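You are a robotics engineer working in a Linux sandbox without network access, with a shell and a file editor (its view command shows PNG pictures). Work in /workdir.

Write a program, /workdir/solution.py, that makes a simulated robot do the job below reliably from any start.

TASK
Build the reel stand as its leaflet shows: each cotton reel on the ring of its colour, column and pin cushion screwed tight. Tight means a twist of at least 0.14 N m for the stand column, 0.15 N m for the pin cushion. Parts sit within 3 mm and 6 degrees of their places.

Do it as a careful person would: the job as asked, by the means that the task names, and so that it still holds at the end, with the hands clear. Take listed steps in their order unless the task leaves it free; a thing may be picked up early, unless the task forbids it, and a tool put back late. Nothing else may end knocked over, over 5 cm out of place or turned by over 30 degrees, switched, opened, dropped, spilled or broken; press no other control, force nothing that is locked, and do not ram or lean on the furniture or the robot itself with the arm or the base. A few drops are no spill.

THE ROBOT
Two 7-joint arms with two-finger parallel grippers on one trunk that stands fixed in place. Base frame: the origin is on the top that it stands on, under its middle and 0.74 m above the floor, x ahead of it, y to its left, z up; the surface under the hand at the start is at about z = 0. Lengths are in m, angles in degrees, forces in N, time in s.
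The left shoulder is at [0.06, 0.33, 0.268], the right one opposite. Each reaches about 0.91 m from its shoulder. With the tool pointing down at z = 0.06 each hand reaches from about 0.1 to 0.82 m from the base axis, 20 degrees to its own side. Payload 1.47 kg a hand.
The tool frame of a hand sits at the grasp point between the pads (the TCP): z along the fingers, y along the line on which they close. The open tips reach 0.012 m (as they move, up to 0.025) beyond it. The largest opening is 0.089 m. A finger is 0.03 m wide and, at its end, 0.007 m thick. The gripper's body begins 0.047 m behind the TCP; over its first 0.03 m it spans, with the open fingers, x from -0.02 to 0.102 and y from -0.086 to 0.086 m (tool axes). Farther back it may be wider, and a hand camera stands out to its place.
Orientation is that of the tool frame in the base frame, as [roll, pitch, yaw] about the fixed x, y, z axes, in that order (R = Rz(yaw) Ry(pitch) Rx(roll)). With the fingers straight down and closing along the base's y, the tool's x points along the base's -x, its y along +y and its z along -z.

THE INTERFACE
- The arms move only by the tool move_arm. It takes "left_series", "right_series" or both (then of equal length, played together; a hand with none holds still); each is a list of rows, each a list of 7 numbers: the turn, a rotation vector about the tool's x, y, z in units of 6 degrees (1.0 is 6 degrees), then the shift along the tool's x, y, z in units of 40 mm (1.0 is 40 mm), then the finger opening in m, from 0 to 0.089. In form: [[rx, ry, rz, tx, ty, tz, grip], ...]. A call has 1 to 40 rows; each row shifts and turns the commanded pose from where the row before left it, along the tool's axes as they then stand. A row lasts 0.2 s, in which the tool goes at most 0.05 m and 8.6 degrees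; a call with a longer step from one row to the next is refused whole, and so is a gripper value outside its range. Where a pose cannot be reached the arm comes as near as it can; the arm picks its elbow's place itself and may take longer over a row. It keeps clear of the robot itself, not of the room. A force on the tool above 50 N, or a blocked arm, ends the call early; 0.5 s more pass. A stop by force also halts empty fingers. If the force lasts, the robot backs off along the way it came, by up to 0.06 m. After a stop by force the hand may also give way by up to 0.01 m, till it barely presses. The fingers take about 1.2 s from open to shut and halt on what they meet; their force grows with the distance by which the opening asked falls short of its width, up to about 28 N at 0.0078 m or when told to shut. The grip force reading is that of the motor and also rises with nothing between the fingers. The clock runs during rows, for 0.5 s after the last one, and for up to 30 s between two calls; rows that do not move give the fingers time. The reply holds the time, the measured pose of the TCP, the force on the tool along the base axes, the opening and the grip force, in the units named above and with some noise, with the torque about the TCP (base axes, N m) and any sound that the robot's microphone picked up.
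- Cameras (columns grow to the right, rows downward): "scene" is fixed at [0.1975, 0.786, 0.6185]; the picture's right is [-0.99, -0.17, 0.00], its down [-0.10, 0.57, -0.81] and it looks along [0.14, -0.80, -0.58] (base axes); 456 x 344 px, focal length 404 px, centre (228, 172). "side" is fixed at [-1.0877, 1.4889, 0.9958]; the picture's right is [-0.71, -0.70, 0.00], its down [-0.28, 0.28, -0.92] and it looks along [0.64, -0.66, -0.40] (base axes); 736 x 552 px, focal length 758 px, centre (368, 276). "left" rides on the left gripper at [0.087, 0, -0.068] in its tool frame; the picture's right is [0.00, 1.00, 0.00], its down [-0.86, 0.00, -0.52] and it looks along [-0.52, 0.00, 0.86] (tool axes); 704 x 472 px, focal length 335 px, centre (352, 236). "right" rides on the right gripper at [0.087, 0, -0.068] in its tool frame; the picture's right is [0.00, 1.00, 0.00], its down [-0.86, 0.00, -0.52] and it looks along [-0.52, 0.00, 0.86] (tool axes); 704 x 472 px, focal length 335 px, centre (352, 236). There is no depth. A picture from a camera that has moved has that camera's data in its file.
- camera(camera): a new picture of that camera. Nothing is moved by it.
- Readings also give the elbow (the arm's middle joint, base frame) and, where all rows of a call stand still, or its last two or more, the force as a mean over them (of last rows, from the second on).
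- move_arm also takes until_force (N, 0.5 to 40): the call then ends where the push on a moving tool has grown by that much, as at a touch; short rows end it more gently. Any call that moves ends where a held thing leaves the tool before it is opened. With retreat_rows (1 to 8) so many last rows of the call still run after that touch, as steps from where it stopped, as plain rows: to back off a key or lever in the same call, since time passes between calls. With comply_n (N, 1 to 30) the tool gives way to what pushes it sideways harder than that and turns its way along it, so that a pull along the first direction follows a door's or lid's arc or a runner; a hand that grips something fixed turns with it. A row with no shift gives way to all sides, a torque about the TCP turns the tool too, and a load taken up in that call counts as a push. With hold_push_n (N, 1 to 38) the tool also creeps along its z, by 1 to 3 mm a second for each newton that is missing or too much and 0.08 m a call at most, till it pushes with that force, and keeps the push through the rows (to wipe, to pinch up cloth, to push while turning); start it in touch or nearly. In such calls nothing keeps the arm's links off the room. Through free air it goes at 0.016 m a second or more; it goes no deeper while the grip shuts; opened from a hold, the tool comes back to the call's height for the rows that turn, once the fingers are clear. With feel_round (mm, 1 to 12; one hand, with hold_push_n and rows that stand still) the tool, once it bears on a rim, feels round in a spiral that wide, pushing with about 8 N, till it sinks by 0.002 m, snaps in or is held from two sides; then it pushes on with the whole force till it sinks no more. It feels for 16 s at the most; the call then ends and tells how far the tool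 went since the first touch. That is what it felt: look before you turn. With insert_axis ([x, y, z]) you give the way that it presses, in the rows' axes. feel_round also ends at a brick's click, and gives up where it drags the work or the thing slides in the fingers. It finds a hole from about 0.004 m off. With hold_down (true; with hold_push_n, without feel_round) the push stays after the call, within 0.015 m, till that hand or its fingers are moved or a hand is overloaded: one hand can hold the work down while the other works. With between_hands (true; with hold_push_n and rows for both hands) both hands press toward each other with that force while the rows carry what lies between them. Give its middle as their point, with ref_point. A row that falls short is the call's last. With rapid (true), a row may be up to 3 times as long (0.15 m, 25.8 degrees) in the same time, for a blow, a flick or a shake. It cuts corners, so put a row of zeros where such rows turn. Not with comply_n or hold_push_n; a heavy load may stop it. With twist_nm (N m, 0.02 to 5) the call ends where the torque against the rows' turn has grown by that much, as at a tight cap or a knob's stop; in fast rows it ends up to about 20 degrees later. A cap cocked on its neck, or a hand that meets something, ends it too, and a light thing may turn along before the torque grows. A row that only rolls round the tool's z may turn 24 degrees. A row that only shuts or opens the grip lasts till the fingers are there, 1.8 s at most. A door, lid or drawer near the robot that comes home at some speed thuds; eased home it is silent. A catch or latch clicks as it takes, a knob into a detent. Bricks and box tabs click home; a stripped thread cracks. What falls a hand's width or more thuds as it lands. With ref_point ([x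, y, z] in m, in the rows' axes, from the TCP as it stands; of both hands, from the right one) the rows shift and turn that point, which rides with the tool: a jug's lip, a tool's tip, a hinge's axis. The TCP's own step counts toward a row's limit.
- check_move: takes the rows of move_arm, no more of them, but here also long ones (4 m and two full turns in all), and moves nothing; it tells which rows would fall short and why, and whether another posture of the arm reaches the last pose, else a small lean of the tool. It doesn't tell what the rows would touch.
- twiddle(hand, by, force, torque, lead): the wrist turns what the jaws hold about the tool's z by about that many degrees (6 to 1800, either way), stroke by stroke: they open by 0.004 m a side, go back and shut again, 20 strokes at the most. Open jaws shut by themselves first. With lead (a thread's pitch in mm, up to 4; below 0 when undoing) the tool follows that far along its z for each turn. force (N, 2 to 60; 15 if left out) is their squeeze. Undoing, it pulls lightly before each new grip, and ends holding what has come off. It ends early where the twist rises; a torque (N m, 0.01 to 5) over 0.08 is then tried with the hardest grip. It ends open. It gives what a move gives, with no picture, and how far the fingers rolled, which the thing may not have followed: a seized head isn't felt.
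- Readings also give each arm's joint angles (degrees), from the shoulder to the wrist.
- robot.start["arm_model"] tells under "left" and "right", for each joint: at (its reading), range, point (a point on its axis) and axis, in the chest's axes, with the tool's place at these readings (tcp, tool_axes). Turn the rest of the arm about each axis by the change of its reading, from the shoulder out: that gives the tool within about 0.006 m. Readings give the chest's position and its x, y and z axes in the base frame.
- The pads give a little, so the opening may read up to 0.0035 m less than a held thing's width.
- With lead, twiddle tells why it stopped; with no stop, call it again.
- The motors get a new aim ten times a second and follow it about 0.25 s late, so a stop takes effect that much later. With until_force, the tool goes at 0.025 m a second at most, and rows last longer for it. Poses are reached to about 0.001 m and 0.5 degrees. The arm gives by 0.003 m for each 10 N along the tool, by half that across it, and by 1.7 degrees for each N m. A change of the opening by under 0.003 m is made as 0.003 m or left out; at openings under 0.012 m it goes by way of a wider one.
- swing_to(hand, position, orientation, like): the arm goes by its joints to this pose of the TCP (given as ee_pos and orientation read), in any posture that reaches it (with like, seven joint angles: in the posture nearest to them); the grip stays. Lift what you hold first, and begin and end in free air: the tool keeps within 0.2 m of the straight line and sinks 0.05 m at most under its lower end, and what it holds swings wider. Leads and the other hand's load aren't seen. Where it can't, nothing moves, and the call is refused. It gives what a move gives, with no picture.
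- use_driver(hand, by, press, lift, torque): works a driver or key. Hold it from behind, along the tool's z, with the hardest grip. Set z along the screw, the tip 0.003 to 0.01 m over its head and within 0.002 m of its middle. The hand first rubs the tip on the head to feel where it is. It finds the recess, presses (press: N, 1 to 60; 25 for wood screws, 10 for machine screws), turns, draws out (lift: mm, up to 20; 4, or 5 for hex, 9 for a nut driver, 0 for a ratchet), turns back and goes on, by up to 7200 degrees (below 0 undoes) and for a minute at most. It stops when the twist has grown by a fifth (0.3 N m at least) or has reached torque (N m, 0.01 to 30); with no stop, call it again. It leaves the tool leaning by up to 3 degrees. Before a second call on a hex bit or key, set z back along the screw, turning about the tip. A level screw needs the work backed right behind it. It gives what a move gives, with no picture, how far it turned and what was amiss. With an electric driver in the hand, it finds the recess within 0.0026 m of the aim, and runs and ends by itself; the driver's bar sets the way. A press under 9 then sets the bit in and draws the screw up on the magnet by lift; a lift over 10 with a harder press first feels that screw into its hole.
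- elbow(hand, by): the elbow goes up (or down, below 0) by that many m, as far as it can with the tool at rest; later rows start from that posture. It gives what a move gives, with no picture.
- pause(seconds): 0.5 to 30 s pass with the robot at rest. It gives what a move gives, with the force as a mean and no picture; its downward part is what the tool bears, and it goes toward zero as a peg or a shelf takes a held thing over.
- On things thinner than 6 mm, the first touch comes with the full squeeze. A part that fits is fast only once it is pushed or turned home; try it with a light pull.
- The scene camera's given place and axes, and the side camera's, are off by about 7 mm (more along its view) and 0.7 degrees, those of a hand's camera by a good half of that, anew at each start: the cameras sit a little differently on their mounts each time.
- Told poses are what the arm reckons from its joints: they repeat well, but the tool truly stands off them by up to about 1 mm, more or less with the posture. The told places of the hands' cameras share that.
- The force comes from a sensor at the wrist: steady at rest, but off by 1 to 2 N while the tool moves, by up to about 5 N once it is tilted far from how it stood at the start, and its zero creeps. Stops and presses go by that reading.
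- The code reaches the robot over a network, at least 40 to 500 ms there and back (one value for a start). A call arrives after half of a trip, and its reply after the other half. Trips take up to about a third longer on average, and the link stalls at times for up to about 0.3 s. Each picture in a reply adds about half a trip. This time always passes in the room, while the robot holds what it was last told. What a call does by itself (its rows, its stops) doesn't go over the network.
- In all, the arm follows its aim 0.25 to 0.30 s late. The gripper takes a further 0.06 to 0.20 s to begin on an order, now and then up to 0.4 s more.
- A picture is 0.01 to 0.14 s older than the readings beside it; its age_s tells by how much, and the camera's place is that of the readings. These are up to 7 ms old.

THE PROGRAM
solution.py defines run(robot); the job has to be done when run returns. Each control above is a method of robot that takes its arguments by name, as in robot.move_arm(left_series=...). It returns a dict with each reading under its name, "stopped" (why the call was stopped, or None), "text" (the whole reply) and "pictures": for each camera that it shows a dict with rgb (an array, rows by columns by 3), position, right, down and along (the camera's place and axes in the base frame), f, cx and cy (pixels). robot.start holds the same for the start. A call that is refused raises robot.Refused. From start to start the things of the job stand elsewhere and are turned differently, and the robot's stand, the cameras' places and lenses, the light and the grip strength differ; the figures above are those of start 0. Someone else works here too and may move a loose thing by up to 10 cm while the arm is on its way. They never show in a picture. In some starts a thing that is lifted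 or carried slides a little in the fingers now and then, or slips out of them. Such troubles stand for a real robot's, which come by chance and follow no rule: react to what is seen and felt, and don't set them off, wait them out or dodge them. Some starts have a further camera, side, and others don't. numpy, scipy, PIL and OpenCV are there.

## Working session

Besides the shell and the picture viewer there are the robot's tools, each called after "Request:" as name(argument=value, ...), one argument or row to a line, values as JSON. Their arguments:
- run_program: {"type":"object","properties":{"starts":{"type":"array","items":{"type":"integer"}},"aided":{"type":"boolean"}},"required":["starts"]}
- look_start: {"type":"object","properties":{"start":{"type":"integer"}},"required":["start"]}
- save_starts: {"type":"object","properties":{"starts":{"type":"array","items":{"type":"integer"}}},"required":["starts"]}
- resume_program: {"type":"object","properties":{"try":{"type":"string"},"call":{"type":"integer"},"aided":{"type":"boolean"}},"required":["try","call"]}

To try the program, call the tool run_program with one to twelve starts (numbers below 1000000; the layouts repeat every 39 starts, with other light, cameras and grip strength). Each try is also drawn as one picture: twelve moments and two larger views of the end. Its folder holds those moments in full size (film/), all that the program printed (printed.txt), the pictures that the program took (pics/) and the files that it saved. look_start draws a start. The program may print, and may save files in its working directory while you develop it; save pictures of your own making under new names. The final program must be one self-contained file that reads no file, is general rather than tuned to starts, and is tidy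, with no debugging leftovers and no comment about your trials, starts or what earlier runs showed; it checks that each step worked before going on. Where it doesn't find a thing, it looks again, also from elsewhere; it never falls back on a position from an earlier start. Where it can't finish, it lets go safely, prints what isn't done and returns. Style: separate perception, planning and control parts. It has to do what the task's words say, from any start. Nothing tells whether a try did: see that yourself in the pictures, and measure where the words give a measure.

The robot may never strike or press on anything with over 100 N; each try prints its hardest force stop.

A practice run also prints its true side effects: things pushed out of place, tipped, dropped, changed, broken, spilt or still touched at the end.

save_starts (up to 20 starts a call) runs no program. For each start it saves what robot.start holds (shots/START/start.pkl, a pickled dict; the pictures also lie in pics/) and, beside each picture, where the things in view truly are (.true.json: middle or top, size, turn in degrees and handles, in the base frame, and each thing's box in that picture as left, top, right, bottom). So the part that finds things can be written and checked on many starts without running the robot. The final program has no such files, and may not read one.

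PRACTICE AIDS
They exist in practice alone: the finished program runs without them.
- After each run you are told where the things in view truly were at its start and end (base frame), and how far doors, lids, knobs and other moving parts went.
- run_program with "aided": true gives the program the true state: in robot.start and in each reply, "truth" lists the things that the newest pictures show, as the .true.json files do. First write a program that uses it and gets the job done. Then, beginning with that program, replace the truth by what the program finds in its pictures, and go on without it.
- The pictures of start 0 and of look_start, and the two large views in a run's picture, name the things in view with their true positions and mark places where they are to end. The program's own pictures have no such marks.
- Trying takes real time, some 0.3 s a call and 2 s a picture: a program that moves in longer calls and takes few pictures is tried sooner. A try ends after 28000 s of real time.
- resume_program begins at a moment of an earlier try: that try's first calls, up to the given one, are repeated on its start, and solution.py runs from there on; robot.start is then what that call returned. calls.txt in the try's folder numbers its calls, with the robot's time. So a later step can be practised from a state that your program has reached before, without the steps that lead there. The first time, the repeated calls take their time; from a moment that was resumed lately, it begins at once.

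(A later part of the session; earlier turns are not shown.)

Request:
run_program(
  starts=[0,7,1,9],
  aided=true,
)

```text
start 0: the program ran to its end; ended at 1416 s after 607 calls; force stops 0; side effects: none; picture: runs/014_start0/film.png
truly, at the start (base frame, m): round stand foot middle [0.192, 0.036, 0.029], turned -122.0 degrees; reel pin middle [0.428, 0.321, 0.049], turned -93.0 degrees; cotton reel middle [0.368, -0.093, 0.031], turned -12.0 degrees; reel pin middle [0.426, 0.281, 0.049], turned -93.0 degrees; cotton reel middle [0.199, -0.108, 0.031], turned 37.0 degrees; reel pin middle [0.424, 0.241, 0.049], turned -93.0 degrees; cotton reel middle [0.309, -0.234, 0.031], turned -6.0 degrees; reel pin middle [0.422, 0.201, 0.049], turned -93.0 degrees; cotton reel middle [0.439, 0.019, 0.031], turned -86.0 degrees; reel pin middle [0.42, 0.161, 0.049], turned -93.0 degrees; cotton reel middle [0.385, -0.35, 0.022], turned -121.0 degrees; steel thimble middle [0.285, -0.186, 0.02], turned 13.0 degrees; button dish middle [0.204, 0.234, 0.018], turned 98.0 degrees; stand column middle [0.337, 0.333, 0.025], turned -139.0 degrees; pin cushion middle [0.388, -0.26, 0.038], turned 167.0 degrees; reel stand leaflet middle [0.61, -0.02, 0.133], turned -90.0 degrees
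truly, at the end (base frame, m): round stand foot middle [0.238, 0.029, 0.03], turned -125.0 degrees; reel pin middle [0.19, 0.006, 0.053], turned -172.0 degrees; cotton reel middle [0.243, 0.082, 0.057], turned -102.0 degrees; reel pin middle [0.234, -0.025, 0.053], turned -104.0 degrees; cotton reel middle [0.287, 0.052, 0.057], turned -108.0 degrees; reel pin middle [0.283, -0.002, 0.053], turned -157.0 degrees; cotton reel middle [0.283, -0.002, 0.057], turned -43.0 degrees; reel pin middle [0.287, 0.052, 0.053], turned -169.0 degrees; cotton reel middle [0.234, -0.025, 0.057], turned -179.0 degrees; reel pin middle [0.243, 0.082, 0.053], turned -109.0 degrees; cotton reel middle [0.189, 0.006, 0.057], turned 110.0 degrees; steel thimble middle [0.194, 0.059, 0.046], turned -77.0 degrees; button dish middle [0.238, 0.028, 0.137], turned 93.0 degrees; stand column middle [0.238, 0.029, 0.09], turned -159.0 degrees; pin cushion middle [0.238, 0.029, 0.161], turned 160.0 degrees
Setback with the blue reel: a move ended early (stopped in row 5 (right hand): the held thing left the tool; the commanded pose is now the measured one).
The reel stand is built.
robot time 1415 calls 607 pics 131 cpu 70

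start 7: the program ran to its end; ended at 1286 s after 693 calls; force stops 0; side effects: none; picture: runs/014_start7/film.png
truly, at the start (base frame, m): round stand foot middle [0.296, 0.035, 0.03], turned -89.0 degrees; reel pin middle [0.366, 0.321, 0.049], turned -89.0 degrees; cotton reel middle [0.258, -0.324, 0.022], turned -63.0 degrees; reel pin middle [0.367, 0.281, 0.049], turned -89.0 degrees; cotton reel middle [0.438, -0.3, 0.022], turned 116.0 degrees; reel pin middle [0.368, 0.241, 0.049], turned -89.0 degrees; cotton reel middle [0.167, -0.204, 0.031], turned 68.0 degrees; reel pin middle [0.368, 0.201, 0.049], turned -89.0 degrees; cotton reel middle [0.422, -0.11, 0.031], turned 133.0 degrees; reel pin middle [0.369, 0.161, 0.049], turned -89.0 degrees; cotton reel middle [0.426, 0.004, 0.031], turned 61.0 degrees; steel thimble middle [0.306, -0.123, 0.02], turned -86.0 degrees; button dish middle [0.162, 0.16, 0.019], turned 89.0 degrees; stand column middle [0.277, 0.26, 0.025], turned 160.0 degrees; pin cushion middle [0.301, 0.174, 0.038], turned -144.0 degrees; reel stand leaflet middle [0.566, 0.026, 0.133], turned -91.0 degrees
truly, at the end (base frame, m): round stand foot middle [0.296, 0.035, 0.03], turned -89.0 degrees; reel pin middle [0.269, -0.013, 0.053], turned -151.0 degrees; cotton reel middle [0.268, 0.08, 0.057], turned -18.0 degrees; reel pin middle [0.324, -0.011, 0.053], turned -179.0 degrees; cotton reel middle [0.322, 0.082, 0.057], turned -80.0 degrees; reel pin middle [0.35, 0.035, 0.053], turned -59.0 degrees; cotton reel middle [0.167, -0.204, 0.031], turned 68.0 degrees; reel pin middle [0.322, 0.082, 0.053], turned -89.0 degrees; cotton reel middle [0.324, -0.011, 0.057], turned 104.0 degrees;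 reel pin middle [0.269, 0.081, 0.053], turned -43.0 degrees; cotton reel middle [0.269, -0.013, 0.057], turned -119.0 degrees; steel thimble middle [0.307, -0.123, 0.02], turned -86.0 degrees; button dish middle [0.162, 0.16, 0.019], turned 89.0 degrees; stand column middle [0.296, 0.035, 0.09], turned 81.0 degrees; pin cushion middle [0.301, 0.174, 0.038], turned -144.0 degrees
Setback with the green reel: there is no free way for the arm.
Setback with the green reel: there is no free way for the arm.
Setback with the green reel: there is no free way for the arm.
Setback with the green reel: there is no free way for the arm.
Setback with the green reel: there is no free way for the arm.
Setback with the green reel: there is no free way for the arm.
Not done: the green reel, the thimble, the dish, the cushion.
robot time 1286 calls 693 pics 91 cpu 72

start 1: the program ran to its end; ended at 1537 s after 709 calls; force stops 0; side effects: none; picture: runs/014_start1/film.png
truly, at the start (base frame, m): round stand foot middle [0.34, -0.12, 0.03], turned -90.0 degrees; reel pin middle [0.415, 0.165, 0.049], turned -90.0 degrees; cotton reel middle [0.234, -0.467, 0.014], turned 175.0 degrees; reel pin middle [0.415, 0.125, 0.049], turned -90.0 degrees; cotton reel middle [0.18, -0.025, 0.022], turned 162.0 degrees; reel pin middle [0.415, 0.085, 0.049], turned -90.0 degrees; cotton reel middle [0.326, -0.233, 0.031], turned 68.0 degrees; reel pin middle [0.415, 0.045, 0.049], turned -90.0 degrees; cotton reel middle [0.272, -0.303, 0.031], turned -38.0 degrees; reel pin middle [0.415, 0.005, 0.049], turned -90.0 degrees; cotton reel middle [0.307, -0.489, 0.014], turned -173.0 degrees; steel thimble middle [0.368, -0.377, 0.02], turned 110.0 degrees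; button dish middle [0.189, -0.181, 0.017], turned -179.0 degrees; stand column middle [0.283, 0.203, 0.023], turned 42.0 degrees; pin cushion middle [0.46, -0.162, 0.038], turned 81.0 degrees; pin block middle [0.415, 0.085, 0.021], turned -90.0 degrees
truly, at the end (base frame, m): round stand foot middle [0.339, -0.119, 0.03], turned -90.0 degrees; reel pin middle [0.313, -0.166, 0.053], turned -89.0 degrees; cotton reel middle [0.312, -0.073, 0.057], turned 90.0 degrees; reel pin middle [0.367, -0.166, 0.053], turned -74.0 degrees; cotton reel middle [0.366, -0.073, 0.057], turned 149.0 degrees; reel pin middle [0.394, -0.119, 0.053], turned -60.0 degrees; cotton reel middle [0.393, -0.119, 0.057], turned 129.0 degrees; reel pin middle [0.366, -0.073, 0.053], turned -75.0 degrees; cotton reel middle [0.366, -0.167, 0.057], turned -157.0 degrees; reel pin middle [0.312, -0.073, 0.053], turned 135.0 degrees; cotton reel middle [0.312, -0.166, 0.057], turned 168.0 degrees; steel thimble middle [0.286, -0.12, 0.046], turned -100.0 degrees; button dish middle [0.34, -0.12, 0.137], turned -177.0 degrees; stand column middle [0.339, -0.119, 0.09], turned 83.0 degrees; pin cushion middle [0.339, -0.119, 0.161], turned 55.0 degrees
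Setback with the column: the fingers met something on their way down.
Setback with the column: the fingers met something on their way down.
Setback with the column: the fingers met something on their way down.
Setback with the column: the fingers met something on their way down.
Setback with the column: the fingers met something on their way down.
Setback with the dish: there is no free way for the arm.
Setback with the dish: the fingers did not close on it as they should.
The reel stand is built.
robot time 1537 calls 709 pics 154 cpu 86

start 9: the program ran to its end; ended at 1198 s after 508 calls; force stops 0; side effects: none; picture: runs/014_start9/film.png
truly, at the start (base frame, m): round stand foot middle [0.353, -0.009, 0.03], turned -90.0 degrees; reel pin middle [0.426, 0.276, 0.049], turned -90.0 degrees; cotton reel middle [0.409, -0.274, 0.031], turned 115.0 degrees; reel pin middle [0.427, 0.236, 0.049], turned -90.0 degrees; cotton reel middle [0.321, -0.368, 0.022], turned -17.0 degrees; reel pin middle [0.427, 0.196, 0.049], turned -90.0 degrees; cotton reel middle [0.185, -0.175, 0.014], turned 86.0 degrees; reel pin middle [0.427, 0.156, 0.049], turned -90.0 degrees; cotton reel middle [0.48, -0.051, 0.031], turned 80.0 degrees; reel pin middle [0.427, 0.116, 0.049], turned -90.0 degrees; cotton reel middle [0.235, -0.094, 0.031], turned -171.0 degrees; steel thimble middle [0.183, -0.006, 0.011], turned -104.0 degrees; button dish middle [0.217, 0.154, 0.019], turned -156.0 degrees; stand column middle [0.386, 0.338, 0.016], turned -102.0 degrees; pin cushion middle [0.327, -0.146, 0.038], turned 100.0 degrees; pin block middle [0.427, 0.196, 0.021], turned -90.0 degrees
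truly, at the end (base frame, m): round stand foot middle [0.354, -0.009, 0.03], turned -89.0 degrees; reel pin middle [0.327, -0.057, 0.053], turned -75.0 degrees; cotton reel middle [0.326, 0.037, 0.057], turned -126.0 degrees; reel pin middle [0.381, -0.055, 0.053], turned -120.0 degrees; cotton reel middle [0.381, 0.039, 0.057], turned -29.0 degrees; reel pin middle [0.408, -0.009, 0.053], turned -45.0 degrees; cotton reel middle [0.409, -0.009, 0.057], turned 55.0 degrees; reel pin middle [0.38, 0.038, 0.053], turned -49.0 degrees; cotton reel middle [0.382, -0.055, 0.057], turned 96.0 degrees; reel pin middle [0.326, 0.037, 0.053], turned 136.0 degrees; cotton reel middle [0.327, -0.056, 0.057], turned 9.0 degrees; steel thimble middle [0.3, -0.01, 0.046], turned 45.0 degrees; button dish middle [0.354, -0.009, 0.137], turned -156.0 degrees; stand column middle [0.354, -0.009, 0.09], turned -155.0 degrees; pin cushion middle [0.354, -0.009, 0.161], turned 83.0 degrees
Setback with the column: there is no free way for the arm.
The reel stand is built.
robot time 1198 calls 508 pics 110 cpu 76
```

View /workdir/runs/014_start0/film.png

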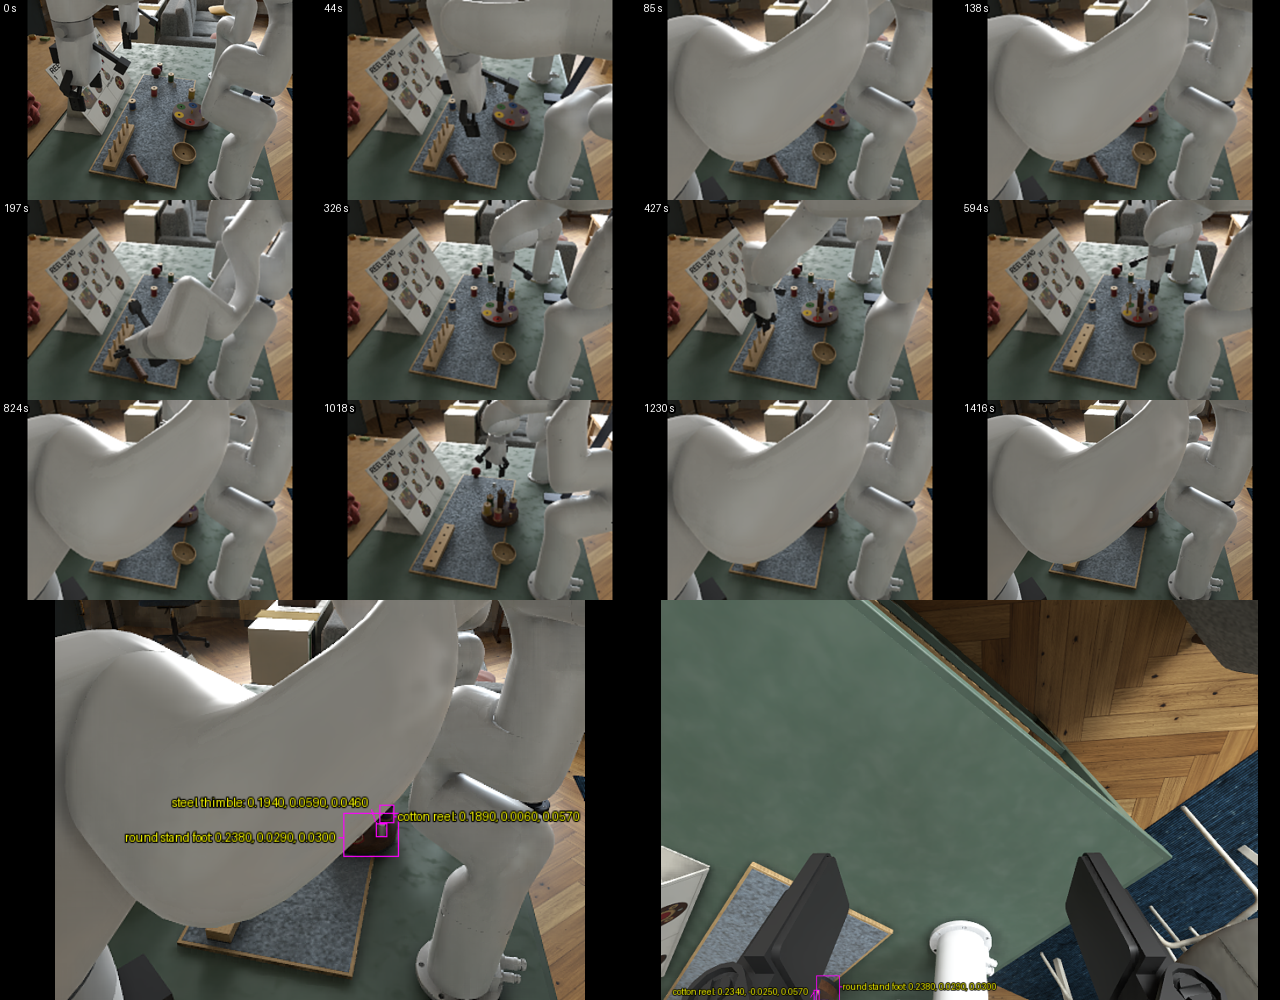

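```bash
cd /workdir; cut -c1-200 runs/014_start9/log.txt | grep -v "find_\|reply.*'by'" | sed -n 1,140p
```

```text
    0 c0 p0 SWEEP
   93 c64 p20 calib ('(-5.8,1.1,5.1)', '0.81 deg') ('(2.6,-4.7,-2.4)', '0.23 deg') err(1.1,-0.2,-1.0) tilt 0/0
   93 c64 p20 find dish 0..11 (217.4,154.0,18.4) m 0.92 tilt 1
   93 c64 p20 find column 0..11 (386.0,337.1,15.6) m 0.70 tilt 91
   93 c64 p20 find cushion 0..11 (327.5,-146.7,36.0) m 0.74 tilt 0
   93 c64 p20 find red reel 0..11 (409.3,-274.6,30.4) m 0.75 tilt 0
   93 c64 p20 find yellow reel 0..11 (321.7,-368.5,21.4) m 0.58 tilt 0
   93 c64 p20 find green reel 0..11 (185.8,-175.6,13.4) m 0.61 tilt 90
   93 c64 p20 find blue reel 0..11 (481.3,-52.5,30.9) m 0.61 tilt 1
   93 c64 p20 find purple reel 0..11 (235.2,-94.1,31.2) m 0.72 tilt 0
   93 c64 p20 find thimble 0..11 (183.8,-6.3,11.4) m 0.58 tilt 1
  118 c72 p22 find column [20, 21] (386.1,337.7,15.2) m 0.64 err(0.1,-0.3,-0.8) tilt 91/91
  118 c72 p22 PLAN column (386.1,337.7,15.2) t91 az168 -> (0, 'left', 'cost 6.1 lean 53 open 0.043') dt 1
  118 c72 p22 RECOVER Setback('there is no free way for the arm') ['mount', 'take', 'approach', 'travel']
  133 c79 p24 find column [22, 23] (385.8,337.7,15.3) m 0.64 err(-0.2,-0.3,-0.7) tilt 90/91
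  133 c79 p24 PLAN column (385.8,337.7,15.3) t90 az168 -> (0, 'left', 'cost 5.9 lean 45 open 0.043') dt 2
  140 c82 p25 confirmed column err(-0.1,-0.3,-0.6) tilt 90/91 m 0.63
  148 c85 p25 gripped column op 0.0289
  160 c92 p26 inhand column 25 shift (0.1,0.1,-0.7) ang 0.3 m 0.51 err(0.5,-0.3,0.0) tilt 0/1 | before err(0.4,0.2,-0.4) tilt 0/1
  165 c94 p26   reply left ['until_force'] (327.4,210.5,75.2) op 0.0289 F [0.  0.2 0.7] stopped in row 12 (left hand): the force on the tool changed by as much as was asked; the commanded pose now lie
  176 c103 p28 find column [26, 27] (322.3,224.3,63.6) m 0.70 err(0.3,0.3,-0.4) tilt 0/0
  176 c103 p28 PLAN column (322.3,224.3,63.6) t0 az0 -> (None, 'left', 'cost 0.3 lean 0 open 0.043') dt 0
  179 c106 p29 confirmed column err(0.3,0.3,-0.4) tilt 0/0 m 0.66
  187 c109 p29 gripped column op 0.0291
  191 c113 p30 inhand column 29 shift (-0.3,-0.2,0.7) ang 0.6 m 0.39 err(-0.1,-0.3,-0.5) tilt 1/0 | before err(0.2,-0.5,0.2) tilt 0/0
  191 c113 p30 foot [29] (353.1,-9.0,29.0) yaw 0.3 sup 1.00 n 190 err(0.1,-0.0,-1.0) tilt 0/0 
  197 c115 p30   reply left ['until_force'] (353.7,-9.3,128.4) op 0.0291 F [-2.1  0.7 -1.4] stopped in row 14 (left hand): the force on the tool changed by as much as was asked; the commanded pose now
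  197 c115 p30 press_home True z over seat (-0.9,-0.1,4.4)
  320 c123 p31 foot [30] (353.3,-9.5,29.0) yaw 0.4 sup 1.00 n 161 err(0.3,-0.5,-1.0) tilt 0/0 
  320 c123 p31 onmate column [30] off (-0.0,0.3,-0.3) m 0.54 err(0.3,-0.3,-0.8) tilt 0/0
  320 c123 p31 is_home column True
  320 c123 p31 PLAN pin for the red ring (427.3,116.2,49.0) t0 az93 -> (None, 'left', 'cost 0.5 lean 0 open 0.022') dt 0
  323 c126 p32 confirmed pin for the red ring err(-2.1,0.9,0.0) tilt 0/0 m 0.47
  330 c129 p32 gripped pin for the red ring op 0.0081
  338 c133 p33 inhand pin for the red ring 32 shift (-0.0,-0.2,0.1) ang 0.2 m 0.54 err(0.1,-0.4,-0.3) tilt 0/0 | before err(0.3,-0.3,-0.2) tilt 0/0
  338 c133 p33 foot [32] (353.2,-9.2,29.0) yaw 0.3 sup 0.87 n 185 err(0.2,-0.2,-1.0) tilt 0/0 
  345 c136 p34 inhand pin for the red ring 33 shift (-0.3,0.0,0.2) ang 0.2 m 0.51 err(0.2,0.2,-0.3) tilt 1/0 | before err(0.1,0.5,-0.1) tilt 0/0
  345 c136 p34 foot [33] (353.4,-9.3,29.0) yaw 0.3 sup 0.90 n 127 err(0.4,-0.3,-1.0) tilt 0/0 
  351 c138 p34 press_home True z over seat (0.2,-1.3,-0.7)
  360 c144 p35 foot [34] (353.4,-9.3,29.0) yaw 0.3 sup 0.86 n 243 err(0.4,-0.3,-1.0) tilt 0/0 
  360 c144 p35 onmate pin for the red ring [34] off (-0.1,0.4,3.6) m 0.54 err(0.1,0.7,3.6) tilt 0/0
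  360 c144 p35 is_home pin for the red ring False
  375 c154 p38 foot [35, 36, 37] (353.5,-9.2,29.0) yaw 0.3 sup 0.84 n 731 err(0.5,-0.2,-1.0) tilt 0/0 
  375 c154 p38 onmate pin for the red ring [35, 36, 37] off (0.2,-0.0,0.1) m 0.72 err(0.4,0.4,0.1) tilt 0/0
  375 c154 p38 is_home pin for the red ring True
  375 c154 p38 PLAN pin for the yellow ring (425.8,156.9,49.0) t0 az125 -> (None, 'left', 'cost 0.5 lean 0 open 0.022') dt 0
  378 c157 p39 confirmed pin for the yellow ring err(-1.6,-1.2,0.0) tilt 0/0 m 0.52
  385 c160 p39 gripped pin for the yellow ring op 0.0081
  390 c164 p40 inhand pin for the yellow ring 39 shift (-0.5,-0.1,-0.6) ang 0.7 m 0.74 err(-0.4,-1.0,0.2) tilt 1/0 | before err(-0.4,-1.5,-0.4) tilt 0/0
  390 c164 p40 foot [39] (353.4,-9.0,29.0) yaw 0.3 sup 0.85 n 217 err(0.4,0.0,-1.0) tilt 0/0 
  396 c167 p41 inhand pin for the yellow ring 40 shift (0.1,0.0,-0.1) ang 0.3 m 0.72 err(-0.2,-1.6,0.6) tilt 1/0 | before err(-0.2,-1.5,0.5) tilt 0/0
  396 c167 p41 foot [40] (353.4,-9.3,29.0) yaw 0.3 sup 0.81 n 217 err(0.4,-0.3,-1.0) tilt 0/0 
  403 c169 p41   reply left ['until_force'] (380.5,37.6,94.2) op 0.0081 F [-0.1 -0.3  0.6] stopped in row 20 (left hand): the force on the tool changed by as much as was asked; the commanded pose now 
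  403 c169 p41 press_home True z over seat (0.6,-0.8,0.9)
  410 c174 p42 foot [41] (353.5,-9.1,29.0) yaw 0.4 sup 0.85 n 223 err(0.5,-0.1,-1.0) tilt 0/0 
  410 c174 p42 onmate pin for the yellow ring [41] off (-0.1,0.2,0.6) m 0.58 err(0.1,0.1,0.6) tilt 0/0
  410 c174 p42 is_home pin for the yellow ring True
  410 c174 p42 PLAN pin for the green ring (425.4,195.8,49.0) t0 az157 -> (None, 'left', 'cost 0.1 lean 0 open 0.022') dt 0
  413 c177 p43 confirmed pin for the green ring err(0.2,-0.7,0.1) tilt 0/0 m 0.49
  421 c180 p43 gripped pin for the green ring op 0.0075
  427 c184 p44 inhand pin for the green ring 43 shift (-0.1,-0.0,1.0) ang 0.8 m 0.51 err(-0.5,-0.1,-1.3) tilt 1/0 | before err(-0.4,-0.1,-0.2) tilt 0/0
  427 c184 p44 foot [43] (353.4,-9.2,29.0) yaw 0.3 sup 0.88 n 213 err(0.4,-0.2,-1.0) tilt 0/0 
  433 c187 p45 inhand pin for the green ring 44 shift (-0.3,-0.1,0.1) ang 0.5 m 0.51 err(-0.7,0.1,-0.9) tilt 1/1 | before err(-0.4,-0.1,-0.8) tilt 0/1
  433 c187 p45 foot [44] (353.5,-9.2,29.0) yaw 0.2 sup 0.93 n 145 err(0.5,-0.2,-1.0) tilt 0/0 
  440 c189 p45 press_home True z over seat (0.5,0.0,-1.3)
  448 c195 p46 foot [45] (353.4,-9.3,29.0) yaw 0.2 sup 0.88 n 256 err(0.4,-0.3,-1.0) tilt 0/0 
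  448 c195 p46 onmate pin for the green ring [45] off (-0.4,-0.6,-0.1) m 0.64 err(-1.0,-0.6,-0.1) tilt 1/0
  448 c195 p46 is_home pin for the green ring True
  448 c195 p46 PLAN pin for the blue ring (426.3,236.3,49.1) t0 az167 -> (None, 'left', 'cost 0.1 lean 0 open 0.022') dt 0
  452 c198 p47 confirmed pin for the blue ring err(1.1,-1.5,0.1) tilt 0/0 m 0.53
  459 c201 p47 gripped pin for the blue ring op 0.0081
  463 c205 p48 inhand pin for the blue ring 47 shift (-0.3,0.1,-0.5) ang 0.4 m 0.64 err(0.3,-1.2,0.4) tilt 0/0 | before err(0.5,-1.4,-0.1) tilt 0/0
  463 c205 p48 foot [47] (353.6,-9.1,29.0) yaw 0.3 sup 0.88 n 173 err(0.6,-0.1,-1.0) tilt 0/0 
  470 c208 p49 inhand pin for the blue ring 48 shift (-0.1,-0.0,0.1) ang 0.1 m 0.70 err(-0.3,-0.7,0.2) tilt 0/0 | before err(-0.3,-0.8,0.3) tilt 0/0
  470 c208 p49 foot [48] (353.4,-9.3,29.0) yaw 0.3 sup 0.95 n 134 err(0.4,-0.3,-1.0) tilt 0/0 
  476 c210 p49   reply left ['until_force'] (381.6,-57.6,93.4) op 0.0081 F [-0.2 -0.3  0.6] stopped in row 20 (left hand): the force on the tool changed by as much as was asked; the commanded pose now
  476 c210 p49 press_home True z over seat (0.4,-1.1,0.3)
  484 c215 p50 foot [49] (353.6,-9.1,29.0) yaw 0.3 sup 0.85 n 222 err(0.6,-0.1,-1.0) tilt 0/0 
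  484 c215 p50 onmate pin for the blue ring [49] off (0.2,-0.6,2.8) m 0.70 err(0.0,-0.4,2.8) tilt 1/0
  484 c215 p50 is_home pin for the blue ring False
  494 c224 p53 foot [50, 51, 52] (353.3,-9.4,29.0) yaw 0.3 sup 0.81 n 735 err(0.3,-0.4,-1.0) tilt 0/0 
  494 c224 p53 onmate pin for the blue ring [50, 51, 52] off (0.0,-0.1,-0.4) m 0.71 err(-0.4,-0.1,-0.4) tilt 0/0
  494 c224 p53 is_home pin for the blue ring True
  494 c224 p53 PLAN pin for the purple ring (427.3,275.5,49.1) t0 az175 -> (None, 'left', 'cost 0.3 lean 0 open 0.022') dt 0
  498 c227 p54 confirmed pin for the purple ring err(0.0,-0.7,-0.0) tilt 0/0 m 0.54
  506 c230 p54 gripped pin for the purple ring op 0.0075
  512 c235 p55 inhand pin for the purple ring 54 shift (-0.2,-0.0,0.7) ang 0.4 m 0.51 err(0.4,-0.7,-0.4) tilt 1/0 | before err(0.2,-0.8,0.3) tilt 0/0
  512 c235 p55 foot [54] (353.6,-9.5,29.0) yaw 0.3 sup 0.84 n 191 err(0.6,-0.5,-1.0) tilt 0/0 
  519 c238 p56 inhand pin for the purple ring 55 shift (-0.0,-0.0,-0.1) ang 0.1 m 0.52 err(-0.4,0.2,-0.3) tilt 0/0 | before err(-0.4,0.2,-0.3) tilt 0/0
  519 c238 p56 foot [55] (353.4,-9.6,29.0) yaw 0.3 sup 0.88 n 125 err(0.4,-0.6,-1.0) tilt 0/0 
  526 c240 p56 press_home True z over seat (-0.1,-0.2,-0.8)
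  534 c246 p57 foot [56] (353.3,-9.4,29.0) yaw 0.3 sup 0.83 n 232 err(0.3,-0.4,-1.0) tilt 0/0 
  534 c246 p57 onmate pin for the purple ring [56] off (0.0,-0.3,-0.4) m 0.63 err(-0.4,-0.6,-0.4) tilt 0/0
  534 c246 p57 is_home pin for the purple ring True
  547 c254 p59 find red reel [57, 58] (409.3,-274.6,31.1) m 0.78 err(0.3,-0.6,0.1) tilt 0/0
  547 c254 p59 PLAN red reel (409.3,-274.6,31.1) t0 az0 -> (None, 'right', 'cost 0.5 lean 0 open 0.044') dt 0
  550 c257 p60 confirmed red reel err(0.2,-0.4,-0.1) tilt 0/0 m 0.68
  558 c260 p60 gripped red reel op 0.0291
  564 c265 p61 inhand red reel 60 shift (-0.6,0.2,0.8) ang 0.6 m 0.56 err(1.4,-1.0,-0.5) tilt 0/0 | before err(0.8,-0.6,0.3) tilt 0/0
  564 c265 p61 foot [60] (354.3,-9.3,29.0) yaw 0.2 sup 0.86 n 154 err(1.3,-0.3,-1.0) tilt 0/0 
  568 c268 p62 inhand red reel 61 shift (0.0,-0.0,-0.0) ang 0.1 m 0.53 err(0.6,-0.2,-0.8) tilt 0/0 | before err(0.6,-0.2,-0.8) tilt 0/0
  568 c268 p62 foot [61] (354.1,-9.4,29.0) yaw 0.2 sup 0.86 n 126 err(1.1,-0.4,-1.0) tilt 0/0 
  581 c271 p62   reply right ['until_force'] (326.6,37.7,84.9) op 0.0291 F [-0.2 -0.3  0.4] stopped in row 4 (right hand): the force on the tool changed by as much as was asked; the commanded pose now
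  581 c271 p62 press_home True z over seat (0.2,0.1,-0.6)
  587 c276 p63 foot [62] (354.3,-9.2,29.0) yaw 0.2 sup 0.77 n 211 err(1.3,-0.2,-1.0) tilt 0/0 
  587 c276 p63 onmate red reel [62] off (-0.3,-0.2,0.2) m 0.66 err(0.8,0.2,0.2) tilt 1/0
  587 c276 p63 is_home red reel True
  595 c282 p65 find yellow reel [63, 64] (323.5,-365.3,27.7) m 0.45 err(2.5,2.7,5.7) tilt 1/0
  595 c282 p65 PLAN yellow reel (323.5,-365.3,27.7) t1 az63 -> (None, 'right', 'cost 1.2 lean 0 open 0.044') dt 1
  598 c285 p66 confirmed yellow reel err(0.8,-0.3,-0.6) tilt 1/0 m 0.62
  606 c288 p66 gripped yellow reel op 0.0291
  612 c292 p67 inhand yellow reel 66 shift (-0.5,0.1,0.5) ang 0.6 m 0.49 err(0.6,-0.5,-0.8) tilt 0/1 | before err(0.8,-0.1,-0.2) tilt 0/1
  612 c292 p67 foot [66] (354.1,-9.1,29.0) yaw 0.2 sup 0.86 n 158 err(1.1,-0.1,-1.0) tilt 0/0 
  616 c295 p68 inhand yellow reel 67 shift (-0.7,-0.1,0.3) ang 0.6 m 0.51 err(-0.0,-1.0,-1.0) tilt 1/1 | before err(0.6,-0.6,-0.7) tilt 0/1
  616 c295 p68 foot [67] (354.5,-9.4,29.0) yaw 0.1 sup 0.81 n 170 err(1.5,-0.4,-1.0) tilt 0/0 
  628 c298 p68   reply right ['until_force'] (382.8,38.6,84.5) op 0.0289 F [-1.2 -0.1  0.6] stopped in row 4 (right hand): the force on the tool changed by as much as was asked; the commanded pose now
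  628 c298 p68 press_home True z over seat (0.6,0.0,-1.2)
  635 c303 p69 foot [68] (354.2,-9.3,29.0) yaw 0.2 sup 0.77 n 213 err(1.2,-0.3,-1.0) tilt 0/0 
  635 c303 p69 onmate yellow reel [68] off (0.5,-0.1,-2.1) m 0.56 err(0.6,-0.6,-2.1) tilt 1/0
  635 c303 p69 is_home yellow reel True
  650 c310 p71 find green reel [69, 70] (185.8,-175.8,14.8) m 0.59 err(0.8,-0.8,0.8) tilt 88/90
  650 c310 p71 PLAN green reel (185.8,-175.8,14.8) t88 az176 -> (0, 'left', 'cost 3.5 lean 36 open 0.044') dt 9
  671 c316 p72 confirmed green reel err(0.8,-0.7,0.4) tilt 89/90 m 0.52
  678 c319 p72 gripped green reel op 0.0299
  680 c321 p72 REFUSED left {'hand': '', 'position': [0.177, -0.175, 0.308], 'orientation': '', 'like': [65.358, 7.285, 34.259, 108.17, -56.964, 80.971, 113.948]} the robot refused an order (it found 
  686 c325 p73 inhand green reel 72 shift (-0.9,-0.0,0.0) ang 1.0 m 0.38 err(-1.0,-1.0,0.0) tilt 1/1 | before err(-0.5,-0.4,-0.5) tilt 0/1
  692 c327 p73   reply left ['until_force'] (335.0,-260.2,40.7) op 0.0299 F [ 0.  -0.3  0.4] stopped in row 12 (left hand): the force on the tool changed by as much as was asked; the commanded pose no
  708 c338 p75 find green reel [73, 74] (326.4,-271.4,30.3) m 0.63 err(0.4,-0.4,-0.7) tilt 0/0
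  708 c338 p75 PLAN green reel (326.4,-271.4,30.3) t0 az0 -> (None, 'right', 'cost 1.1 lean 0 open 0.044') dt 0
  712 c341 p76 confirmed green reel err(0.4,-0.5,-0.7) tilt 0/0 m 0.57
  720 c344 p76 gripped green reel op 0.0291
  725 c348 p77 inhand green reel 76 shift (-0.3,0.2,0.2) ang 0.8 m 0.54 err(-0.2,0.1,-1.3) tilt 1/0 | before err(0.1,0.3,-1.1) tilt 0/0
  725 c348 p77 foot [76] (354.3,-9.3,29.0) yaw 0.2 sup 0.86 n 158 err(1.3,-0.3,-1.0) tilt 0/0 
  730 c351 p78 inhand green reel 77 shift (-1.3,0.0,1.1) ang 0.2 m 0.50 err(-1.7,-0.1,-2.5) tilt 0/1 | before err(-0.5,-0.4,-1.4) tilt 0/1
  730 c351 p78 foot [77] (354.2,-9.5,29.0) yaw 0.2 sup 0.88 n 159 err(1.2,-0.5,-1.0) tilt 0/0 
  742 c354 p78 press_home True z over seat (-0.6,0.9,-1.7)
  750 c360 p79 foot [78] (354.3,-9.3,29.0) yaw 0.2 sup 0.78 n 219 err(0.3,-0.3,-1.0) tilt 0/0 
  750 c360 p79 onmate green reel [78] off (0.1,-0.2,-1.8) m 0.59 err(-0.6,-0.4,-1.8) tilt 0/0
  750 c360 p79 is_home green reel True
  756 c366 p81 find blue reel [79, 80] (481.3,-52.2,31.3) m 0.65 err(0.3,-1.2,0.3) tilt 1/0
```

```bash
cd /workdir && cut -c1-230 runs/014_start1/log.txt | grep -n "column\|RECOVER\|REFUSED\|dish\|cushion\|thimble\|on its way\|force on the tool" | grep -v "reply.*'by'" | awk 'NR<=34' ; echo ......; cut -c1-260 runs/014_start1/log.txt | tail -42 | grep -v "'by'"
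```

```text
11:   93 c66 p20 find dish 0..11 (188.2,-181.1,16.8) m 0.90 tilt 11
12:   93 c66 p20 find column 0..11 (282.4,202.3,22.4) m 0.73 tilt 83
13:   93 c66 p20 find cushion 0..11 (459.6,-162.5,36.1) m 0.72 tilt 0
19:   93 c66 p20 find thimble 0..11 (0.0,0.0,11.0) m 0.00 tilt 0
20:  112 c72 p22 find thimble [20, 21] (43.9,-4.5,11.4) m 0.27 err(-324.1,372.5,-8.6) tilt 77/0
26:  168 c110 p34 find thimble 22..33 (367.3,-376.9,20.1) m 0.42 tilt 1
27:  183 c118 p36 find thimble [34, 35] (367.5,-376.9,20.1) m 0.45 err(-0.5,0.1,0.1) tilt 1/0
28:  192 c125 p38 find column [36, 37] (282.7,202.6,23.2) m 0.65 err(-0.3,-0.4,0.2) tilt 82/83
29:  192 c125 p38 PLAN column (282.7,202.6,23.2) t82 az-48 -> (0, 'right', 'cost 1.3 lean 41 open 0.043') dt 1
30:  203 c131 p39 confirmed column err(-0.9,-0.6,-0.5) tilt 83/83 m 0.65
31:  209 c133 p39   reply right ['until_force'] (295.1,188.1,36.7) op 0.0432 F [-0.9  0.1  0.1] stopped in row 15 (right hand): the force on the tool changed by as much as was asked; the commanded pose now lies on the row's line, as 
32:  209 c133 p39 RECOVER Setback('the fingers met something on their way down') ['mount', 'take', 'close_on', 'go_round']
33:  226 c143 p41 find column [39, 40] (282.6,202.5,22.8) m 0.66 err(-0.4,-0.5,-0.2) tilt 82/83
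34:  226 c143 p41 PLAN column (282.6,202.5,22.8) t82 az-48 -> (0, 'left', 'cost 1.4 lean 41 open 0.043') dt 1
35:  232 c147 p42 confirmed column err(-0.4,-0.5,-0.2) tilt 82/83 m 0.63
36:  238 c149 p42   reply left ['until_force'] (294.8,188.8,36.8) op 0.0428 F [ 0.8 -0.8  1.5] stopped in row 15 (left hand): the force on the tool changed by as much as was asked; the commanded pose now lies on the row's line, as fa
37:  238 c149 p42 RECOVER Setback('the fingers met something on their way down') ['mount', 'take', 'close_on', 'go_round']
38:  250 c157 p44 find column [42, 43] (282.9,202.5,23.0) m 0.60 err(-0.1,-0.5,0.0) tilt 83/83
39:  250 c157 p44 PLAN column (282.9,202.5,23.0) t83 az-49 -> (0, 'left', 'cost 1.4 lean 57 open 0.043') dt 1
40:  255 c160 p45 confirmed column err(-0.4,-0.6,-0.3) tilt 82/83 m 0.66
41:  261 c162 p45   reply left ['until_force'] (293.1,190.4,36.9) op 0.0432 F [1.  0.  1.3] stopped in row 15 (left hand): the force on the tool changed by as much as was asked; the commanded pose now lies on the row's line, as far a
42:  261 c162 p45 RECOVER Setback('the fingers met something on their way down') ['mount', 'take', 'close_on', 'go_round']
43:  272 c170 p47 find column [45, 46] (282.6,202.0,23.5) m 0.70 err(-0.4,-1.0,0.5) tilt 82/83
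44:  272 c170 p47 PLAN column (282.6,202.0,23.5) t82 az-49 -> (0, 'right', 'cost 3.3 lean 41 open 0.043') dt 1
45:  283 c176 p48 confirmed column err(-0.7,-0.7,0.3) tilt 82/83 m 0.67
46:  289 c178 p48   reply right ['until_force'] (294.5,188.8,36.7) op 0.0432 F [-0.9  0.1  0.4] stopped in row 15 (right hand): the force on the tool changed by as much as was asked; the commanded pose now lies on the row's line, as 
47:  289 c178 p48 RECOVER Setback('the fingers met something on their way down') ['mount', 'take', 'close_on', 'go_round']
48:  306 c188 p50 find column [48, 49] (282.5,202.5,23.1) m 0.66 err(-0.5,-0.5,0.1) tilt 82/83
49:  306 c188 p50 PLAN column (282.5,202.5,23.1) t82 az-48 -> (0, 'left', 'cost 3.5 lean 41 open 0.043') dt 1
50:  313 c192 p51 confirmed column err(-0.4,-0.5,0.2) tilt 82/83 m 0.64
51:  319 c194 p51   reply left ['until_force'] (294.7,189.3,36.9) op 0.0432 F [ 0.9 -0.4  1.3] stopped in row 15 (left hand): the force on the tool changed by as much as was asked; the commanded pose now lies on the row's line, as fa
52:  319 c194 p51 RECOVER Setback('the fingers met something on their way down') ['mount', 'take', 'close_on', 'go_round']
53:  336 c202 p53 find column [51, 52] (282.6,202.7,22.8) m 0.61 err(-0.4,-0.3,-0.2) tilt 83/83
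54:  336 c202 p53 PLAN column (282.6,202.7,22.8) t83 az-48 -> (0, 'right', 'cost 1.9 lean 56 open 0.043') dt 1
......
 1270 c660 p145 inhand dish 144 shift (-0.6,0.1,0.3) ang 0.6 m 0.73 err(-0.1,-0.1,-0.5) tilt 1/1 | before err(0.4,-0.4,-0.2) tilt 0/1
 1270 c660 p145 foot [144] (339.9,-120.4,29.0) yaw 0.0 sup 0.59 n 201 err(-0.1,-0.4,-1.0) tilt 0/0 
 1278 c662 p145   reply left ['until_force'] (339.7,-120.6,148.4) op 0.0807 F [-0.1  0.9  0.5] stopped in row 19 (left hand): the force on the tool changed by as much as was asked; the commanded pose now lies on the row's line, as far along as the tool got
 1278 c662 p145 press_home True z over seat (-0.1,-0.5,-0.1)
 1284 c668 p146 foot [145] (340.3,-120.4,29.0) yaw 0.1 sup 0.69 n 109 err(0.3,-0.4,-1.0) tilt 0/0 
 1284 c668 p146 onmate dish [145] off (-0.3,-0.2,-1.3) m 0.72 err(0.0,0.4,-1.8) tilt 1/0
 1284 c668 p146 is_home dish True
 1296 c676 p148 find cushion [146, 147] (459.7,-162.0,36.7) m 0.69 err(-0.3,-0.0,-1.3) tilt 1/0
 1296 c676 p148 PLAN cushion (459.7,-162.0,36.7) t0 az0 -> (None, 'right', 'cost 0.1 lean 0 open 0.064') dt 0
 1298 c679 p149 confirmed cushion err(-0.2,0.1,-1.4) tilt 0/0 m 0.61
 1306 c682 p149 gripped cushion op 0.0499
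 1312 c687 p150 inhand cushion 149 shift (0.5,-0.1,-0.1) ang 0.6 m 0.55 err(0.1,-0.0,-1.4) tilt 1/0 | before err(-0.4,-0.1,-1.5) tilt 0/0
 1312 c687 p150 foot [149] (339.3,-120.3,29.0) yaw 0.0 sup 0.78 n 111 err(-0.7,-0.3,-1.0) tilt 0/0 
 1317 c689 p150   reply right ['until_force'] (339.4,-120.0,186.2) op 0.0499 F [0.7 0.3 0.8] stopped in row 11 (right hand): the force on the tool changed by as much as was asked; the commanded pose now lies on the row's line, as far along as the tool got
 1317 c689 p150 press_home True z over seat (0.5,0.3,4.8)
 1522 c699 p151 foot [150] (338.8,-119.8,29.0) yaw 0.4 sup 0.88 n 80 err(-0.2,-0.8,-1.0) tilt 0/0 
 1522 c699 p151 onmate cushion [150] off (0.4,-0.1,-1.4) m 0.61 err(0.2,-0.8,-1.4) tilt 1/0
 1522 c699 p151 is_home cushion True
 1532 c708 p154 foot [151, 152, 153] (338.8,-119.8,29.0) yaw 0.5 sup 0.70 n 337 err(-0.2,-0.8,-1.0) tilt 0/0 
 1532 c708 p154 onmate dish [151, 152, 153] off (0.1,-0.6,-0.4) m 0.78 err(-1.1,-0.4,-0.9) tilt 1/0
 1532 c708 p154 is_home dish True
 1532 c708 p154 onmate cushion [151, 152, 153] off (0.2,0.1,-1.3) m 0.66 err(0.0,-0.7,-1.3) tilt 0/0
 1532 c708 p154 is_home cushion True
 1532 c708 p154 onmate red reel [151, 152, 153] off (0.1,0.2,-0.5) m 0.72 err(-0.5,-0.0,-0.5) tilt 0/0
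 1532 c708 p154 is_home red reel True
 1532 c708 p154 onmate yellow reel [151, 152, 153] off (0.2,-0.4,-0.5) m 0.67 err(-0.3,-0.1,-0.5) tilt 0/0
 1532 c708 p154 is_home yellow reel True
 1532 c708 p154 onmate green reel [151, 152, 153] off (-0.1,0.1,-0.5) m 0.61 err(-0.2,-0.2,-0.5) tilt 0/0
 1532 c708 p154 is_home green reel True
 1532 c708 p154 onmate blue reel [151, 152, 153] off (0.1,-0.6,0.2) m 0.58 err(0.3,0.1,0.2) tilt 1/0
 1532 c708 p154 is_home blue reel True
 1532 c708 p154 onmate purple reel [151, 152, 153] off (0.3,-0.1,1.6) m 0.62 err(0.5,-0.8,1.6) tilt 1/0
 1532 c708 p154 is_home purple reel True
 1532 c708 p154 onmate thimble [151, 152, 153] off (0.1,0.1,0.7) m 0.55 err(-1.0,-0.1,0.7) tilt 0/0
 1532 c708 p154 is_home thimble True
 1537 c709 p154 END cpu 86
```

```bash
cd /workdir && cut -c1-400 runs/014_start7/log.txt | grep -A12 "find green reel \[" | head -30; grep -h REFUSED runs/014*/log.txt | sed 's/.*order (//' | cut -c1-200 | sort | uniq -c
```

```text
  771 c312 p69 find green reel [67, 68] (166.9,-204.8,30.4) m 0.64 err(-0.1,-0.8,-0.6) tilt 1/0
  771 c312 p69 PLAN green reel (166.9,-204.8,30.4) t1 az73 -> (None, 'left', 'cost 1.7 lean 0 open 0.044') dt 3
  782 c315 p69 REFUSED left {'hand': '', 'position': [0.167, -0.204, 0.118], 'orientation': '', 'like': [77.452, 20.837, 1.215, 108.902, -0.097, 49.588, 93.643]} the robot refused an order (it found no way there; nothing moved)
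  784 c317 p69 REFUSED left {'hand': '', 'position': [0.167, -0.204, 0.118], 'orientation': '', 'like': [77.452, 20.837, 1.215, 108.902, -0.097, 49.588, 93.643]} the robot refused an order (it found no way there; nothing moved)
  784 c318 p69 REFUSED left {'hand': '', 'position': [0.167, -0.204, 0.168], 'orientation': '', 'like': [77.416, 16.993, 1.257, 105.575, -0.012, 56.758, 93.618]} the robot refused an order (it found no way there; nothing moved)
  784 c319 p69 REFUSED left {'hand': '', 'position': [0.168, -0.203, 0.197], 'orientation': '', 'like': [76.342, 15.234, 2.368, 103.057, -0.358, 61.189, 94.099]} the robot refused an order (it found no way there; nothing moved)
  784 c319 p69 RECOVER Setback('there is no free way for the arm') ['mount', 'take', 'approach', 'travel']
  804 c329 p71 find blue reel [69, 70] (422.1,-110.5,30.9) m 0.62 err(0.1,-0.5,-0.1) tilt 1/0
  804 c329 p71 PLAN blue reel (422.1,-110.5,30.9) t0 az0 -> (None, 'right', 'cost 0.3 lean 0 open 0.044') dt 0
  809 c332 p72 confirmed blue reel err(0.2,-0.9,0.1) tilt 0/0 m 0.53
  818 c335 p72 gripped blue reel op 0.0300
  823 c339 p73 inhand blue reel 72 shift (-0.2,0.1,0.5) ang 0.6 m 0.62 err(0.3,0.1,-0.7) tilt 1/0 | before err(0.6,0.0,-0.2) tilt 0/0
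  823 c339 p73 foot [72] (296.5,34.4,29.0) yaw 0.8 sup 0.84 n 144 err(0.5,-0.6,-1.0) tilt 0/0 
--
  972 c430 p83 find green reel [81, 82] (166.8,-204.6,30.8) m 0.64 err(-0.2,-0.6,-0.2) tilt 0/0
  972 c430 p83 PLAN green reel (166.8,-204.6,30.8) t0 az98 -> (None, 'left', 'cost 2.3 lean 0 open 0.044') dt 3
  984 c434 p83 REFUSED left {'hand': '', 'position': [0.167, -0.204, 0.118], 'orientation': '', 'like': [77.681, 20.964, 1.126, 108.563, -0.506, 50.087, 94.048]} the robot refused an order (it found no way there; nothing moved)
  986 c436 p83 REFUSED left {'hand': '', 'position': [0.167, -0.204, 0.118], 'orientation': '', 'like': [77.681, 20.964, 1.126, 108.563, -0.506, 50.087, 94.048]} the robot refused an order (it found no way there; nothing moved)
  988 c438 p83 REFUSED left {'hand': '', 'position': [0.167, -0.204, 0.118], 'orientation': '', 'like': [77.681, 20.964, 1.126, 108.563, -0.506, 50.087, 94.048]} the robot refused an order (it found no way there; nothing moved)
  990 c440 p83 REFUSED left {'hand': '', 'position': [0.167, -0.204, 0.118], 'orientation': '', 'like': [77.681, 20.964, 1.126, 108.563, -0.506, 50.087, 94.048]} the robot refused an order (it found no way there; nothing moved)
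  990 c440 p83 RECOVER Setback('there is no free way for the arm') ['mount', 'take', 'approach', 'travel']
  992 c442 p83 REFUSED left {'hand': '', 'position': [0.175, -0.2, 0.102], 'orientation': '', 'like': [77.88, 22.425, 0.268, 109.212, -1.541, 48.716, 109.142]} the robot refused an order (it found no way there; nothing moved)
  994 c444 p83 REFUSED left {'hand': '', 'position': [0.175, -0.2, 0.102], 'orientation': '', 'like': [77.88, 22.425, 0.268, 109.212, -1.541, 48.716, 109.142]} the robot refused an order (it found no way there; nothing moved)
  994 c445 p83 REFUSED left {'hand': '', 'position': [0.175, -0.2, 0.152], 'orientation': '', 'like': [77.859, 18.284, 0.326, 106.293, -1.401, 55.774, 108.955]} the robot refused an order (it found no way there; nothing moved)
  994 c446 p83 REFUSED left {'hand': '', 'position': [0.176, -0.199, 0.181], 'orientation': '', 'like': [76.707, 16.152, 1.519, 104.233, -1.694, 59.919, 109.073]} the robot refused an order (it found no way there; nothing moved)
  994 c447 p83 REFUSED left {'hand': '', 'position': [0.176, -0.205, 0.102], 'orientation': '', 'like': [76.262, 22.91, 2.021, 108.628, -2.511, 48.273, 79.783]} the robot refused an order (it found no way there; nothing moved)
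  998 c449 p83 REFUSED left {'hand': '', 'position': [0.176, -0.205, 0.102], 'orientation': '', 'like': [76.262, 22.91, 2.021, 108.628, -2.511, 48.273, 79.783]} the robot refused an order (it found no way there; nothing moved)
--
 1053 c498 p85 find green reel [83, 84] (166.7,-204.8,31.4) m 0.64 err(-0.3,-0.8,0.4) tilt 0/0
 1053 c498 p85 PLAN green reel (166.7,-204.8,31.4) t0 az80 -> (None, 'left', 'cost 2.5 lean 0 open 0.044') dt 3
    173 it found no way there; nothing moved)
```

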